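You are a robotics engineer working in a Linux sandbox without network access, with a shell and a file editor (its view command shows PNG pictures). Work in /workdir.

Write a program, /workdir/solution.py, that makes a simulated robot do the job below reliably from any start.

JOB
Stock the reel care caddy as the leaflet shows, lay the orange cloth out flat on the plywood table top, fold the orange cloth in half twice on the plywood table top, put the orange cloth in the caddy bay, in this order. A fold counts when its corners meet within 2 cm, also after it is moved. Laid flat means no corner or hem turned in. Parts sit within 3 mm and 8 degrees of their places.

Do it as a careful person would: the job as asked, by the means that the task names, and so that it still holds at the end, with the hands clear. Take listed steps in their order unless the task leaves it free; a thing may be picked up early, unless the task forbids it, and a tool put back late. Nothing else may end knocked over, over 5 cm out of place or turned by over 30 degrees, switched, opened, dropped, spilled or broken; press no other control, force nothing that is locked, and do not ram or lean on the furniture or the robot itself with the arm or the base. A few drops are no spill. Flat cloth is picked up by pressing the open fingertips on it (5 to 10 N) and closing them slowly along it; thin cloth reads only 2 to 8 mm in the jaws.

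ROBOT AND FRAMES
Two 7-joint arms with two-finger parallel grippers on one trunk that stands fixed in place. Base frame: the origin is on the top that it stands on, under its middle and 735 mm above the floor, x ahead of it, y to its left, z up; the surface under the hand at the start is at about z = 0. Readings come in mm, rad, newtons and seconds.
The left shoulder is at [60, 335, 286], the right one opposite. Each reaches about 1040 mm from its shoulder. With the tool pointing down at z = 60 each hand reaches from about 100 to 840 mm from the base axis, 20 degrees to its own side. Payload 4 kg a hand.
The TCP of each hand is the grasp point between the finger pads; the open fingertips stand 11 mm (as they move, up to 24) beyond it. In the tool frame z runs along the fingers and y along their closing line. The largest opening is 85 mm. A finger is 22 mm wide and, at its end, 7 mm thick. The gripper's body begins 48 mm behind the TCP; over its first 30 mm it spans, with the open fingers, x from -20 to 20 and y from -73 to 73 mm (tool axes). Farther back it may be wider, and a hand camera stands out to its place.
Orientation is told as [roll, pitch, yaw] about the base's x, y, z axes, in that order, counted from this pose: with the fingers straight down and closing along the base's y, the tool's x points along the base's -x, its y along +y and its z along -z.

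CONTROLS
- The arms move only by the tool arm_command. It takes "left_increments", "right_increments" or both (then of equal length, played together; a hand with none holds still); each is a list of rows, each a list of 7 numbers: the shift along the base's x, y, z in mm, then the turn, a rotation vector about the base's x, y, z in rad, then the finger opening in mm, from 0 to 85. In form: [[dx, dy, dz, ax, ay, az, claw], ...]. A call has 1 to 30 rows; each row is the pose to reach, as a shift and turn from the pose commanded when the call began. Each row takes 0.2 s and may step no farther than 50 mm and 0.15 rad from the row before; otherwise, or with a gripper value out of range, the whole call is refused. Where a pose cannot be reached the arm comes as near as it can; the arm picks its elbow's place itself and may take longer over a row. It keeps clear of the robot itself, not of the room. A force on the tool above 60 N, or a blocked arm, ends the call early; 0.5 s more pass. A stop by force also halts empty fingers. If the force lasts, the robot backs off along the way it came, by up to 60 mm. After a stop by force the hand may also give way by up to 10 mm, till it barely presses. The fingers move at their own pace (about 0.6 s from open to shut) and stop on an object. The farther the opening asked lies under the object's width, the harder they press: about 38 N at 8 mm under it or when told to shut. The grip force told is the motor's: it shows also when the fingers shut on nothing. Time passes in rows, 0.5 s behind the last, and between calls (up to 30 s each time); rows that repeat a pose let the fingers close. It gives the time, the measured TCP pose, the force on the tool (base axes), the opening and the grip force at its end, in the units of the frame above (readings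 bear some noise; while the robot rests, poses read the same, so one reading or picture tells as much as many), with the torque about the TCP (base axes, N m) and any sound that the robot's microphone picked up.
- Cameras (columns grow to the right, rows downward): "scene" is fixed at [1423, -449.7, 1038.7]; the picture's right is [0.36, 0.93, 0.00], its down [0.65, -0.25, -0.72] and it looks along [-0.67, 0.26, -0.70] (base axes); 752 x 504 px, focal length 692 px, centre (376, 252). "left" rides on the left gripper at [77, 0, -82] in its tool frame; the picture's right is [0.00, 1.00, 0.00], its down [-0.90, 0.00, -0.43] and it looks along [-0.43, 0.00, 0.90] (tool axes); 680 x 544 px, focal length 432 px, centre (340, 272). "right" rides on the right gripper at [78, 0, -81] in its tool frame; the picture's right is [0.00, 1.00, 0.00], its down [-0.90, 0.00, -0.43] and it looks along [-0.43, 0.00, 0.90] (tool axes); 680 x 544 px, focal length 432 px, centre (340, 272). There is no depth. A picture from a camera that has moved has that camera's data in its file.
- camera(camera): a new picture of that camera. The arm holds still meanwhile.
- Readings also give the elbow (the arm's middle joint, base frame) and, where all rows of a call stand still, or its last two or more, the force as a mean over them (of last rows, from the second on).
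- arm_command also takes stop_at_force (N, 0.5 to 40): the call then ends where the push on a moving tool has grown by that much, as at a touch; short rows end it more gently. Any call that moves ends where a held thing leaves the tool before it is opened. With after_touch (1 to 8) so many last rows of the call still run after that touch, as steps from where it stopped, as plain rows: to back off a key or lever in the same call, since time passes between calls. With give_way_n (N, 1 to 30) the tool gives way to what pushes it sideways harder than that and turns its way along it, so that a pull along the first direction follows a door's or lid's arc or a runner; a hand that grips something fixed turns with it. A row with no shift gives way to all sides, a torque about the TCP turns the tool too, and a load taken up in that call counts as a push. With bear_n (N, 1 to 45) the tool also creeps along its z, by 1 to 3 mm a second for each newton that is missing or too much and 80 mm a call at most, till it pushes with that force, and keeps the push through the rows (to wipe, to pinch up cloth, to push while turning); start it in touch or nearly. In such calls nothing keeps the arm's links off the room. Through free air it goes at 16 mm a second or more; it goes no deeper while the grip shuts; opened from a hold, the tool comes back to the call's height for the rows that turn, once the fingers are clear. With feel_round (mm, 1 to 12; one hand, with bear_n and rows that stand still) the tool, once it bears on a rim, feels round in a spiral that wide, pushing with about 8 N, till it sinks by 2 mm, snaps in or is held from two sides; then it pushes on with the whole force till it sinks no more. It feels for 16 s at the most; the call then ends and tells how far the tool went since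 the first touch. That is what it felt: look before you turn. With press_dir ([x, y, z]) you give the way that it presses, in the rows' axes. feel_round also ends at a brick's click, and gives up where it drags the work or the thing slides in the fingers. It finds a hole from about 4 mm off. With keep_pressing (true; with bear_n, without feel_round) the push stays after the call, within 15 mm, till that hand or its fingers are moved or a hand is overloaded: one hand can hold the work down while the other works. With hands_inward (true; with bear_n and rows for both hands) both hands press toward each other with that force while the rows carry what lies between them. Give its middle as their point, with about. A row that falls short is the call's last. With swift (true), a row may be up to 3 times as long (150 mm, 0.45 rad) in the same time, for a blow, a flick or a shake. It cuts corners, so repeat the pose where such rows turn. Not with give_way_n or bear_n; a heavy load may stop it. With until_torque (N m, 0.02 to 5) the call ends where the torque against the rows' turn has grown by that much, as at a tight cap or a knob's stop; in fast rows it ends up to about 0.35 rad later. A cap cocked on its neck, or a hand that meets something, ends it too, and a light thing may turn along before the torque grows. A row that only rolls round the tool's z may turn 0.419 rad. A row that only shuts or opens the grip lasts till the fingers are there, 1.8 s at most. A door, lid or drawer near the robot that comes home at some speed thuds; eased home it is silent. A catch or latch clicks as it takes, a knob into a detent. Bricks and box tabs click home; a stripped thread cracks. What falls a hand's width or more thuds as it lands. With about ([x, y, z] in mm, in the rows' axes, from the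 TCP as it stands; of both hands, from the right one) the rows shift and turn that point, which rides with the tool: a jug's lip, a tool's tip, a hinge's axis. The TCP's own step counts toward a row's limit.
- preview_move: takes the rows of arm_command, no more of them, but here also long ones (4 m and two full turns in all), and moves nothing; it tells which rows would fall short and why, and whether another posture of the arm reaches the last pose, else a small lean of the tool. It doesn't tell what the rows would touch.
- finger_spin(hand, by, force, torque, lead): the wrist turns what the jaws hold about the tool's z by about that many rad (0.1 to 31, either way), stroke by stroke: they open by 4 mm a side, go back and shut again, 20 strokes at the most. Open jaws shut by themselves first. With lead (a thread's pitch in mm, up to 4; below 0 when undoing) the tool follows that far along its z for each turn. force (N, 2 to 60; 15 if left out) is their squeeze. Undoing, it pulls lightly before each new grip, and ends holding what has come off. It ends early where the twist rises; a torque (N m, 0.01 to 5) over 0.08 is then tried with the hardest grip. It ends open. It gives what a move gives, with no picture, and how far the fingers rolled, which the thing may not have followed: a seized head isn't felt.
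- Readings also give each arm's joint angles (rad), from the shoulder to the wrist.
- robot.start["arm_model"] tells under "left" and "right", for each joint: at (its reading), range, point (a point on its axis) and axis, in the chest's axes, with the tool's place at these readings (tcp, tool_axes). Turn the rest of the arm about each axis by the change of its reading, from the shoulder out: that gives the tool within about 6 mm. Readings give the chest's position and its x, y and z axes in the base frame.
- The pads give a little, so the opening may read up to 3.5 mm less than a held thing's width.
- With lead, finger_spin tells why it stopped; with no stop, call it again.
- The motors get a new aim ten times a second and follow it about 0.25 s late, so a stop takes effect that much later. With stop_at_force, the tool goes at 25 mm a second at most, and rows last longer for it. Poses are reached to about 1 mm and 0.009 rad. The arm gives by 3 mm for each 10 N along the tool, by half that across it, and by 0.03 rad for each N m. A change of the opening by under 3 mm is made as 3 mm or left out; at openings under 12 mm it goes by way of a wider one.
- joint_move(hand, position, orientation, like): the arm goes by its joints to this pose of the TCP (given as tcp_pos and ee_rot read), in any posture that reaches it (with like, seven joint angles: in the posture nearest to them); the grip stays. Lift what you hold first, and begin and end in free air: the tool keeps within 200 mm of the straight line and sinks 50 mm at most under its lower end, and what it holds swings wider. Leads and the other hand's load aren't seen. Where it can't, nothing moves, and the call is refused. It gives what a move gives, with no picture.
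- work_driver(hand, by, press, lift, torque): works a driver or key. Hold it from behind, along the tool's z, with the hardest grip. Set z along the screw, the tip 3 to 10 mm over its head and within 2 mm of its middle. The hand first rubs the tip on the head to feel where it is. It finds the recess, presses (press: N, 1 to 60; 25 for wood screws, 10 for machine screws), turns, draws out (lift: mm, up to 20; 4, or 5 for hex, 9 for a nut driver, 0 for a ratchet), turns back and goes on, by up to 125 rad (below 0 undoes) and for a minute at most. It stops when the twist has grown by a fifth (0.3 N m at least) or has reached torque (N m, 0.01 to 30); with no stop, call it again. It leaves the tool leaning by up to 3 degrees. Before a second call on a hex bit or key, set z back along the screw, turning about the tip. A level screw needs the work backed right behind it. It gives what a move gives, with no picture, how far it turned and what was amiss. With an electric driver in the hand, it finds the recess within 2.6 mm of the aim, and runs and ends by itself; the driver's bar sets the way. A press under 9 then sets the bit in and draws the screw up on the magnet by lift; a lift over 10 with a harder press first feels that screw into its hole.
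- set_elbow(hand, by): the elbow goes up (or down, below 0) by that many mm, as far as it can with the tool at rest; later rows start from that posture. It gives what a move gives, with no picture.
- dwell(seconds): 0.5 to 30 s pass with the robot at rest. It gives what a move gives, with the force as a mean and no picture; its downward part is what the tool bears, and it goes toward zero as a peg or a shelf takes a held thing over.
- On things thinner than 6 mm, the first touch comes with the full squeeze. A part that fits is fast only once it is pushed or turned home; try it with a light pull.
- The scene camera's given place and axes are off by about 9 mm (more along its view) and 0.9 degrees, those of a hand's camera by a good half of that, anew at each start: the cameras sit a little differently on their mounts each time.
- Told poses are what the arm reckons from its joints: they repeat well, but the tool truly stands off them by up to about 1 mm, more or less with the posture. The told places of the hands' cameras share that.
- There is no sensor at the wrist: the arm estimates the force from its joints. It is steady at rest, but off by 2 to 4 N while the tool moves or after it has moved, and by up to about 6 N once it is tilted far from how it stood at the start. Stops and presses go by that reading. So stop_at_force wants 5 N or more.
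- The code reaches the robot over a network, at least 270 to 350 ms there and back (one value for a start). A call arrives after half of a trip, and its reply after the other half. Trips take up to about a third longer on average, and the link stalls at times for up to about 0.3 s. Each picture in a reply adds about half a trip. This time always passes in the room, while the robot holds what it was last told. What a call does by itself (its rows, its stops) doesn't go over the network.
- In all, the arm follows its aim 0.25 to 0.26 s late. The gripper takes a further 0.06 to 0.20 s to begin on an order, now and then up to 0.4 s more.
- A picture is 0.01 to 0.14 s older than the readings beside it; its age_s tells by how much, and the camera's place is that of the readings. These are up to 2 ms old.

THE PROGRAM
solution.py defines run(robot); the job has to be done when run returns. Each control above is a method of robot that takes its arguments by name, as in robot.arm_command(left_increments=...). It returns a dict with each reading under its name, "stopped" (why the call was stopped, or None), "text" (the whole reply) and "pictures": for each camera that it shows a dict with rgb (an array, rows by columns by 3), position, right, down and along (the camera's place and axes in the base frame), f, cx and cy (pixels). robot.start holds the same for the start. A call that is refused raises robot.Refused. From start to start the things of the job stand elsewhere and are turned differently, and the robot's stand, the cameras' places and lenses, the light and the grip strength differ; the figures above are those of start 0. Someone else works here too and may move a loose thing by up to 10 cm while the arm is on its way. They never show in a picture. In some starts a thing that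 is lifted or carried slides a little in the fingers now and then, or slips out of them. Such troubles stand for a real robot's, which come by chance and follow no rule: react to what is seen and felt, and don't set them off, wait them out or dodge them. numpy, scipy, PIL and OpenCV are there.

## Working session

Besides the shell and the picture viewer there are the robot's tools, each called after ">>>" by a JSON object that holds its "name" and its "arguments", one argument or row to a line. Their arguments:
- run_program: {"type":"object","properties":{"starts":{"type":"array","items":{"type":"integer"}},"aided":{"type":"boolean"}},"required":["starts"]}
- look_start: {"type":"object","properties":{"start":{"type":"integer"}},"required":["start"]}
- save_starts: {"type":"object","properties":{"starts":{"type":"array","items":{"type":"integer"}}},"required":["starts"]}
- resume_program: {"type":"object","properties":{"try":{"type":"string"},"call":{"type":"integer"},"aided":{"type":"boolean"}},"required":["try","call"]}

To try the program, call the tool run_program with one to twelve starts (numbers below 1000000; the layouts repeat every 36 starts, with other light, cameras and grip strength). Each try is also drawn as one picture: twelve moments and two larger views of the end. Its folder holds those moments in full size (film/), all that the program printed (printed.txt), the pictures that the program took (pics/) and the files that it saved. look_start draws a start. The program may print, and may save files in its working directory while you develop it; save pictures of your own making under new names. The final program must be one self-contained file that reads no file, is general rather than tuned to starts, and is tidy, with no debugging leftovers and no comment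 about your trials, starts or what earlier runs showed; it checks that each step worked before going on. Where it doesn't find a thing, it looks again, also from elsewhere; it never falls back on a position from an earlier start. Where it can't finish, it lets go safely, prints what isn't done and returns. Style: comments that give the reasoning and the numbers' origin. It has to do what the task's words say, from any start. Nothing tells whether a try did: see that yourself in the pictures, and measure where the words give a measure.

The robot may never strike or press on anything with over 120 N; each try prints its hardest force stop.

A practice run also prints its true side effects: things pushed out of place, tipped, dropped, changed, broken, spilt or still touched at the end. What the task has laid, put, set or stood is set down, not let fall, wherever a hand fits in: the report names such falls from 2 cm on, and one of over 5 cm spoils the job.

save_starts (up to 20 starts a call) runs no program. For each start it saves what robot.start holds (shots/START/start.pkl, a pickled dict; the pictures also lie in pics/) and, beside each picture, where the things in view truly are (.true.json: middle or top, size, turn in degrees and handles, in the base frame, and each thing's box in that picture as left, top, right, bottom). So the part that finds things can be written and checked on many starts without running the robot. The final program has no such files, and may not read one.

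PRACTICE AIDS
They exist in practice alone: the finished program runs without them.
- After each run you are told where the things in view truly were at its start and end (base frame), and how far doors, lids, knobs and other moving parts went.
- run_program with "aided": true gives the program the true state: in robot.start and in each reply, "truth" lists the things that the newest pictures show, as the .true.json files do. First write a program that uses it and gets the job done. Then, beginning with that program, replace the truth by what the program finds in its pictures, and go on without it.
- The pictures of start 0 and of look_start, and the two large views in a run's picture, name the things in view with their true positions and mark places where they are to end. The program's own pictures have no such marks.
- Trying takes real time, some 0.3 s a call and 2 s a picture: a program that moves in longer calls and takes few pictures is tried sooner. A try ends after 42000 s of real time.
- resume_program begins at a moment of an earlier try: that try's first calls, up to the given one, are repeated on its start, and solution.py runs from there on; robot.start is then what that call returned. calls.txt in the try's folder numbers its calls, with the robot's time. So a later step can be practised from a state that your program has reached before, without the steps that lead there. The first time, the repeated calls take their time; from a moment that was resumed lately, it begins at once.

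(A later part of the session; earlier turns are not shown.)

```bash
cd /workdir; cat src/80_handling.py src/82_spread.py src/85_fold.py src/90_run.py
```

```text
# ------------------------------------------------------------------ handling the cloth

class Handling:
    """The looks and moves that all work on the cloth is made of."""

    def __init__(self, rig, bench):
        self.rig, self.bench = rig, bench
        self.spot = None      # where the cloth was last seen or laid
        self.held = None      # the lane that it was last laid in, while it still lies there

    def alone(self, hand, goal):
        """One hand goes to the goal, the other out of its way."""
        return travel_both(self.rig, self.bench, {hand: goal, other(hand): parking(other(hand))})

    def view_of(self, spot, height, short=0.2):
        """(hand, view) of the spot from that height, or from the next that is clear; or None."""
        hand = nearer_hand(spot)
        for height in range(height, 601, 40):
            pose = overlook(hand, spot, height, short)
            if pose is not None and self.bench.clearance(hand, pose) > 15 and self.alone(hand, pose):
                view = self.rig.look(hand)
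                self.bench.find_edge(hand, view)
                return hand, view
        return None

    def look(self, height=560):
        """Look down on the cloth till a picture shows all of it; search the table if need be."""
        spots = [to_base(self.bench.frame(), (u, v, 0)) for u, v in
                 ((380, 0), (380, -250), (380, 250), (0, -250), (-380, 0))]
        for spot in [self.spot] * (self.spot is not None) + spots:
            outline = None
            for aim in ((height, 0.2), (600, 0.22), (600, 0.08)):
                seen = self.view_of(spot, *aim)
                outline = seen and see_cloth(self.bench, *seen, spot) or outline
                if outline is None and aim[0] == 600:
                    break
                if outline is not None:
                    spot = self.spot = outline.centre
                    if outline.whole:
                        break
            if outline is not None:
                return outline
            height = 600
        raise Trouble("the cloth wasn't found")

    def holding(self, hand):
        return self.rig.opening[hand] == 0 and self.rig.width(hand) > 1.1

    def mind_the_leaflet(self):
        """Before a hand goes lower: an elbow that has strayed aside would come down on it."""
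        for hand in filter(self.bench.behind_the_rack, HANDS):
            self.rig.raise_elbow(hand)

    def touch_down(self, poses):
        """Bring the fingertips to 5 mm over these poses; False if they can't get there."""
        hover = {hand: reaching(hand, changed(pose, by=120 * UP)) for hand, pose in poses.items()}
        if not travel_both(self.rig, self.bench, {hand: hover.get(hand, parking(hand)) for hand in HANDS}):
            return False
        for up, step in ((22, 45), (5, 8)):
            self.mind_the_leaflet()
            self.rig.move({hand: [changed(pose, by=up * UP)] for hand, pose in poses.items()}, step)
        return True

    def bear(self, changes, force, steps):
        """Press the fingertips on the table while each hand goes to its (opening, shift)."""
        ways = {}
        for hand, (opening, shift) in changes.items():
            here = self.rig.pose(hand)
            ways[hand] = [here] * 7    # the push takes over a second to build up
            for share in np.minimum(np.arange(1, steps + 3) / steps, 1):
                pose = changed(here, opening=here[6] + (opening - here[6]) * share, by=shift * share)
                ways[hand].append(changed(pose, by=UP * (tip_drop(pose) - tip_drop(here))))
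        self.rig.move(ways, bear_n=force, press_dir=[0, 0, -1])

    def pinch(self, poses, kind=Hold):
        """Press the open fingertips on the cloth and close them slowly; gives the hold or None."""
        rig = self.rig
        if not self.touch_down(poses):
            return None
        # The cloth between two hands can't stretch: the inner fingertips stay where they are.
        self.bear({hand: (0, way * PINCH / 2) for hand, way in toward_each_other(poses).items()}, 8, 5)
        hold = kind({hand: rig.pose(hand) for hand in poses})
        rig.move({hand: [changed(rig.pose(hand), by=12 * UP)] for hand in poses})
        if all(map(self.holding, poses)):
            return hold
        self.smooth_out(poses)
        return None

    def withdraw(self, hands, opening, away=np.zeros(3)):
        rig = self.rig
        rig.move({hand: [changed(rig.pose(hand), opening=opening)] * 2
                  + [reaching(hand, changed(rig.pose(hand), opening=opening, by=by))
                     for by in (away + 15 * UP, away + 100 * UP)] for hand in hands}, 25)

    def smooth_out(self, hands):
        """Undo the pinches: the fingertips press on the cloth as they open, and pull it flat."""
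        rig, opening = self.rig, PINCH + 8
        rig.move({hand: [changed(rig.pose(hand), by=-8 * UP)] for hand in hands}, 8)
        ways = toward_each_other({hand: rig.pose(hand) for hand in hands})
        self.bear({hand: (opening, -way * opening / 2) for hand, way in ways.items()}, 5, 6)
        self.withdraw(hands, opening)

    def follow(self, ways, step):
        """Carry the cloth along each hand's poses. Where it slips out of a hand the call ends;
        then go on, so that the other hand still lays it down."""
        hand, first = next(iter(ways)), 0
        for _ in range(3):
            stopped = self.rig.move({hand: way[first:] for hand, way in ways.items()}, step)
            if "left the tool" not in (stopped or ""):
                break
            spans = [dist(pose[:3], self.rig.pose(hand)[:3]) for pose in ways[hand][first:]]
            first += min(np.argmin(spans) + 1, len(spans) - 1)

    def carry(self, hold, places, step=22.0):
        """Move the hold through these places."""
        stations = [hold.poses(*place) for place in places]
        self.follow({hand: [poses[hand] for poses in stations] for hand in hold.hands}, step)
        hold.middle, hold.heading, _ = places[-1]

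    def lower(self, hold, places):
        """Lay the hanging cloth down through these places."""
        self.rig.wait(0.5)   # till it hangs still
        for place in places:
            self.mind_the_leaflet()
            self.carry(hold, [place], 18)

    def slide(self, jobs):
        """Slide the cloth for the best of these (cost, quad, target), with two fingertips pressed
        on it; gives that target and the angle turned, or None."""
        rig, plan = self.rig, slide_plan(self.bench, jobs)
        if plan is None or not self.touch_down({plan[0]: plan[1][0]}):
            return None
        hand, poses, target = plan
        for first in range(0, len(poses) - 1, 12):   # so many fit in one call
            here = rig.pose(hand)
            way = [changed(pose, by=UP * (here[2] - poses[first][2])) for pose in poses[first + 1:first + 13]]
            rig.go(hand, *[here] * 5, *way, step=30, bear_n=5, press_dir=[0, 0, -1])
        rig.go(hand, *(reaching(hand, changed(rig.pose(hand), by=up * UP)) for up in (25, 70)))
        self.spot, self.held = target.mean(0), None
        return target, poses[-1][3] - poses[0][3]


# ----------------------------------------------------------------- spreading the cloth

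PATIENCE = 2400.0       # seconds after which no new attempt is begun


class Spreading(Handling):
    """Lays the cloth out flat, where it can be taken up for the first fold."""

    def __init__(self, rig, bench):
        super().__init__(rig, bench)
        self.flipped = False  # whether the last spread has turned it over
        self.chance = np.random.default_rng(0)   # so that a choice that fails isn't repeated

        def next_pinch(hems):
            return least_cost([pair for hem in hems for pair in hem_pinches(bench, hem)], 5)

        # Turning it over leaves the held hem doubled, so it must be taken by the opposite one next.
        self.lanes = {False: Lanes(bench, SPREAD, lambda quad: next_pinch(each_hem(quad)) / 2),
                      True: Lanes(bench, SPREAD, lambda quad: next_pinch(each_hem(quad)[2:3]))}

    def stretch(self, hold, widest):
        """Move the hands apart till the cloth between them is taut, but no wider than that."""
        rig, along = self.rig, toward(hold.heading)
        for _ in range(8):
            hold.span = widest
            rig.move({hand: [pose] for hand, pose in hold.poses(hold.middle, hold.heading, 0).items()},
                     22, stop_at_force=6)
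            hold.span = dist(*(fingertip(rig.pose(hand)) for hand in HANDS))
            pull = (rig.force("left") - rig.force("right")) @ along / 2
            if pull > 2.5 or hold.span > widest - 5 or not all(map(self.holding, HANDS)):
                break
        hold.span -= 4 + 2 * max(pull, 0)   # the arms give by about 1 mm a newton each

    def lay(self, hold, way, lane):
        """Follow the way that Hold.way_to gave, or its end; its last five places are the lane."""
        self.carry(hold, way[:-4])
        self.lower(hold, way[-4:-2] if self.flipped else way[-4:])
        self.spot, self.held = laid_quad(lane, SPREAD).mean(0), lane

    def staleness(self, a, b):
        """What speaks against these tips because the cloth has just hung from them."""
        if self.held is None:
            return 0
        near = sum((tip.point - self.held.middle) @ self.held.trail < 70 for tip in (a, b))
        return 0.8 * near if self.flipped else 0.4 * (near == 2)

    def spread_plans(self, outline, flip):
        """Ways to hang the cloth from two tips, best first: neighbouring true corners are best.
        It is to be laid with its other face up if flip."""
        pairs, plans = [], []
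        for a, b in itertools.combinations(outline.corners(), 2):
            apart = dist(a.point, b.point) / SIDE
            merit = a.score + b.score + 0.7 * min(apart, 1) - 8 * max(apart - 1.03, 0)
            pairs += [(self.chance.normal(0, 0.07) + self.staleness(a, b) * (not flip) - merit, a, b)] * (apart > 0.4)
        for flaw, a, b in cheapest(pairs):
            if flaw + 0.15 > least_cost(plans, np.inf):
                break
            ends = [corner_spots(outline, a, b.point, PINCH_INSET), corner_spots(outline, b, a.point, PINCH_INSET)]
            for cost, poses in pinch_pairs(self.bench, ends, 2):
                hold = Hold(poses)
                hold.span, body = max(hold.span - PINCH, 200), (outline.centre - hold.middle) / 80

                def over(lane):
                    return np.clip(hold.turns_over(body, lane), -1, 1)

                extra, lane, way = self.lanes[flip].best(hold, lambda lane: 8 * abs(over(lane) - (2 * flip - 1)))
                if lane:
                    plans.append((flaw + 0.1 * cost + 0.05 * extra, poses, lane, way, over(lane) > 0.5))
        return cheapest(plans)

    def spread(self, outline, flip):
        """Hang the cloth from two pinches, stretch it and lay it down."""
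        plans = self.spread_plans(outline, flip)
        if not plans:
            self.drag(outline)
            return
        _, poses, lane, way, flipped = plans[0]
        hold = self.pinch(poses)
        if hold is None:
            return
        if hold.span < SPREAD.span - 20:   # the way was planned for hands that far apart
            pinched, hold.middle = {hand: [self.rig.pose(hand)] for hand in HANDS}, way[0][0]
            self.stretch(hold, SPREAD.span)
            if hold.span < SPREAD.span - 50:
                self.rig.move(pinched, 22)
                self.smooth_out(HANDS)
                return
        easiest = min(range(2, len(way) - 4), key=lambda k: max(
            dist(way[k][0], shoulder) for shoulder in SHOULDER.values()))
        self.carry(hold, way[:easiest + 1])
        if all(map(self.holding, HANDS)):
            self.stretch(hold, 1.3 * SIDE)
        # Held by opposite corners it is wider than planned; it must then sag to fit the lane.
        while hold.span > SPREAD.span + 40 and not (
                hold.can_follow(self.bench, way[easiest:]) and self.bench.cloth_room(
                    lane.middle + np.outer([-1, 1], toward(lane.heading)) * (hold.span / 2 + 50)).min() > 15):
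            hold.span -= 30
        self.flipped = flipped
        self.lay(hold, way[easiest:], lane)
        if flipped:
            self.let_slip(hold, lane)
        else:
            self.smooth_out(HANDS)

    def let_slip(self, hold, lane):
        """Let go of a hem that is bent back over the cloth, so that it falls forward."""
        stations = [(hold.poses(lane.middle + lane.trail * back + UP * up, hold.heading, 0), opening)
                    for back, up, opening in ((45, 30, 0), (35, 26, 24), (20, 20, 24), (-10, 14, 24), (-10, 90, 24))]
        self.rig.move({hand: [changed(poses[hand], opening=opening) for poses, opening in stations]
                       for hand in HANDS}, 12)

    def drag(self, outline):
        """With one hand, hang the cloth from a tip and lay it where both arms reach it."""
        options = [(cost - 3 * corner.score, hand, pose) for corner in outline.corners() for hand in HANDS
                   for cost, pose in pinch_poses(self.bench, hand, corner_spots(
                       outline, corner, outline.centre, 15))[:2]]
        for _, hand, pose in cheapest(options, 8):
            _, lane, way = self.lanes[False].best(Hold({hand: pose}))
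            if lane:
                hold, self.flipped = self.pinch({hand: pose}), False
                if hold:
                    self.lay(hold, way, lane)
                    self.withdraw([hand], PINCH)
                return
        raise Trouble("the cloth lies where no hand can pinch it")

    def sweep(self, corner, inward, shortfall):
        """Brush a corner that stands up outward with the shut fingertips, and press it flat."""
        rig, options = self.rig, []
        ends = [corner + inward * (2 * shortfall + 30), corner + inward * 9]
        for hand, turned, far, tilt in itertools.product(HANDS, (0, -1, 1), np.arange(0, 1, 0.1), (0, 0.3)):
            lean = outward(hand, corner) * far - inward * tilt
            poses = [touching(at(p, 0), heading(outward(hand, corner)) + turned, lean, 0) for p in ends]
            if all(workable(self.bench, {hand: changed(pose, by=UP * up)}, 8)
                   for pose in poses for up in (0, 40)):
                options.append((far + tilt + 0.1 * abs(turned), hand, poses))
        for _, hand, (first, last) in cheapest(options, 1):
            if self.alone(hand, changed(first, by=40 * UP)):
                rig.go(hand, changed(first, by=6 * UP), changed(last, by=4 * UP), step=12)
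                self.bear({hand: (0, -4 * inward)}, 5, 1)
                rig.go(hand, changed(rig.pose(hand), by=40 * UP))

    def tidy(self, outline):
        """Brush out the corners that are turned in, while that helps; gives the outline then."""
        earlier = np.inf
        while True:
            faults = outline.turned_in()
            total = sum(shortfall + 10 for *_, shortfall in faults or [])
            if not 0 < total < earlier - 6:
                return outline
            for fault in faults:
                self.sweep(*fault)
            outline, earlier = self.look(), total

    def flatten(self, anew):
        """Spread the cloth till it lies flat, at least once if anew; gives its outline then."""
        misses = 0
        while self.rig.read["clock"] < PATIENCE:
            outline = self.look() if anew else self.tidy(self.look())
            if outline.is_flat() and not anew:
                return outline
            # What brushing doesn't turn out is tucked under. A large tuck may fall open as it
            # hangs; a small one keeps its crease, and must be brought to the top.
            faults = outline.turned_in()
            small = bool(faults) and min(shortfall for *_, shortfall in faults) < 22
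            misses = 0 if self.flipped else misses + (outline.area > 0.83 * SIDE ** 2)
            self.spread(outline, not self.flipped and (small or misses > 2))
            anew = False
        raise Trouble("the cloth doesn't come to lie flat")


# ------------------------------------------------------- folding and stowing the cloth

def well_folded(outline, length):
    """Layers that lie apart make the outline larger than the folded cloth, or askew; a pleat that
    hides a corner dents it. A good fold is 3 mm over size, since its layers stand off the table."""
    return (np.abs(outline.excess(length, SIDE / 2) - [2, 2, 2, 2, 0]).max() < 12
            and outline.inside(border_of(outline.quad(), 50)).min() > -10)


class Folding(Spreading):
    """Folds the flat cloth twice and lays it in the bay."""

    def __init__(self, rig, bench):
        super().__init__(rig, bench)
        self.loose = None     # from the folded cloth's middle toward its loose corners
        for u in (200, 0, 400, -200):
            if bench.edge is None:
                self.view_of(to_base(bench.frame(), (u, -300, 0)), 440)
        if bench.edge is None:
            raise Trouble("the table's edge wasn't found")
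        self.places = {folding_over: edge_places(bench, SIDE, folding_over)}
        self.fold_lanes = Lanes(bench, FOLD, lambda quad: least_cost(itertools.islice(free_slides(bench, [
            (cost, end, place) for end in each_hem(quad)[1::2]
            for cost, place in self.places[folding_over][::2]]), 1), 15))

    def first_fold(self, outline):
        """Lift the cloth by its middle line, so that its halves hang face to face, and lay it
        down so. Gives the outline of the folded cloth, or None."""
        bench = self.bench
        for _ in range(4):
            quad = outline.quad()
            plan = fold_plan(bench, self.fold_lanes, quad)
            if plan:
                break
            if not self.slide([(cost, *hems) for cost, place in fold_places(bench, self.fold_lanes, quad)
                               for hems in zip(each_hem(quad), each_hem(place))]):
                break
            outline = self.look()
            if not outline.is_flat():
                break
        hold = plan and self.pinch(plan[0], RidgeHold)
        if not hold:
            return None
        _, lane, way = plan
        # A corner that curls the wrong way may be tucked under at first; the drag bends it back.
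        for rise in (way[:-4], way[-2:-6:-1]):
            self.carry(hold, rise, 25)
            self.lower(hold, way[-4:])
        self.withdraw(HANDS, 14, -32 * lane.trail)
        self.spot, self.held = laid_quad(lane, FOLD).mean(0), lane
        self.loose, self.flipped = lane.trail, False
        outline = self.look(400)
        return outline if well_folded(outline, SIDE) else None

    def to_the_edge(self, quads, then, jut):
        """Slide the cloth till the first hem of one of these quads juts over the table's edge.
        Gives its quad then and the plan to take it there, or None."""
        bench, length = self.bench, length_of(quads[0])
        for _ in range(5):
            jobs = [(cost, quad, target) for quad in quads
                    for cost, target in at_the_edge(bench, self.places[then], jut)]
            # Where no hand can turn it all the way, it is first drawn nearer.
            slid = self.slide(jobs) or self.slide([(cost, quad, quad + (target - quad).mean(0) / 2)
                                                   for cost, quad, target in jobs])
            if slid is None:
                break
            self.loose = turn(slid[1]) @ self.loose
            quad = hem_first(self.look(360).quad(), axis_of(slid[0]))
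            axis = axis_of(quad)
            quad[:2] -= axis * max(length - length_of(quad) - 3, 0)   # what hangs down doesn't show
            quads = [quad]
            if abs(bench.overhang(quad[:2]).mean() - jut) < 3 and axis @ bench.edge[1] > np.cos(0.12):
                # The loose corners stray least if the hand is a little nearer to them.
                plan = clamp_plan(bench, quad, 13 * np.sign(np.cross(axis, UP) @ self.loose), then)
                if plan:
                    return quad, *plan[1:]
        return None

    def by_the_faces(self, quads, then, thickness):
        """Take a hem between the pads at the table's edge and lay it as then plans it. All its
        layers are held if the jaws read that thickness. True if that was done."""
        rig = self.rig
        for jut in (JUT, JUT + 7):
            plan = self.to_the_edge(quads, then, jut)
            if plan is None or not self.alone(plan[1], plan[2][0]):
                break
            quad, hand, take, lay, leave = plan
            rig.go(hand, *take[1:-1])
            if rig.go(hand, take[-1], stop_at_force=10):   # the reckoned force jumps at times
                rig.go(hand, take[-1], stop_at_force=10)
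            rig.go(hand, *(changed(rig.pose(hand), opening=opening) for opening in (34, 20, 0, 0)))
            if rig.width(hand) > thickness:
                self.follow({hand: lay[:-5]}, 18)
                rig.wait(0.5)   # till it hangs still
                self.follow({hand: lay[-5:]}, 13)
                rig.go(hand, *leave, step=10)
                return True
            rig.go(hand, take[-1], *take[::-1], step=25)
            quads = [hem_first(self.look(360).quad(), axis_of(quad))]
        return False

    def second_fold(self, outline):
        """Lay one end of the strip on the other. Gives the outline of the folded cloth, or None."""
        end = hem_first(outline.quad(), np.cross(UP, self.loose))
        if not self.by_the_faces([end, np.roll(end, 2, 0)], folding_over, 1.8):
            return None
        self.spot = self.spot + self.bench.edge[1] * SIDE / 4
        outline = self.look(320)
        return outline if well_folded(outline, SIDE / 2) else None

    def stow(self, outline):
        """Carry the cloth by the side where all four layers end, and lay it in the bay."""
        bench, quad = self.bench, hem_first(outline.quad(), -self.loose)
        self.loose = self.loose + bench.edge[1]
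        seen = self.view_of(to_base(bench.frame(), (0, 40, 0)), 360)
        if seen:
            bench.follow_caddy(*seen, 0.24)   # the containers hide much of the rack now
        self.places[into_bay] = edge_places(bench, SIDE / 2, into_bay)
        if not self.by_the_faces([quad], into_bay, 3.2):
            return False
        self.spot = to_base(bench.frame(), at(BAY_MIDDLE, 0))
        outline = self.look(320)
        local = from_base(bench.frame(), outline.border)[:, :2] - BAY_MIDDLE
        return (np.abs(local) < BAY_HALF + 6).all() and well_folded(outline, SIDE / 2)


# ----------------------------------------------------------------------------- the job

STEPS = ["stocking the caddy", "laying the cloth flat", "its first fold", "its second fold",
         "putting it in the bay"]


def put_cloth_away(rig, bench, steps):
    """Spread, fold and stow the cloth; a step that fails its check is begun again from flat."""
    bench.map_room()
    cloth = Folding(rig, bench)
    for attempt in itertools.count():
        steps[:] = STEPS[1:]
        done = cloth.flatten(attempt % 3 == 2)   # it may lie flat where it can't be folded
        for step in (cloth.first_fold, cloth.second_fold, cloth.stow):
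            del steps[0]
            done = step(done)
            if not done:
                break
        else:
            steps.clear()
            return


def let_go_safely(rig):
    """Lower whatever is still held till it rests, and open the fingers."""
    for hand in HANDS:
        pose = rig.pose(hand)
        if rig.read[hand + "_grip_force"] > 8 and rig.width(hand) > 1.1:
            rig.feel_down(hand, changed(pose, z=tip_drop(pose) + 4), 6)
            rig.go(hand, changed(rig.pose(hand), opening=min(rig.width(hand) + 20, WIDE)))


def run(robot):
    rig, steps = Rig(robot), list(STEPS)
    try:
        bench = survey(rig)
        Stocking(rig, bench).stock()
        put_cloth_away(rig, bench, steps)
        travel_both(rig, bench, {hand: parking(hand) for hand in HANDS})
    except Exception as trouble:   # whatever it was, the hands must end empty and clear
        print(f"Not done: {', '.join(steps)} ({trouble})")
        let_go_safely(rig)
        unwind_both(rig)
```

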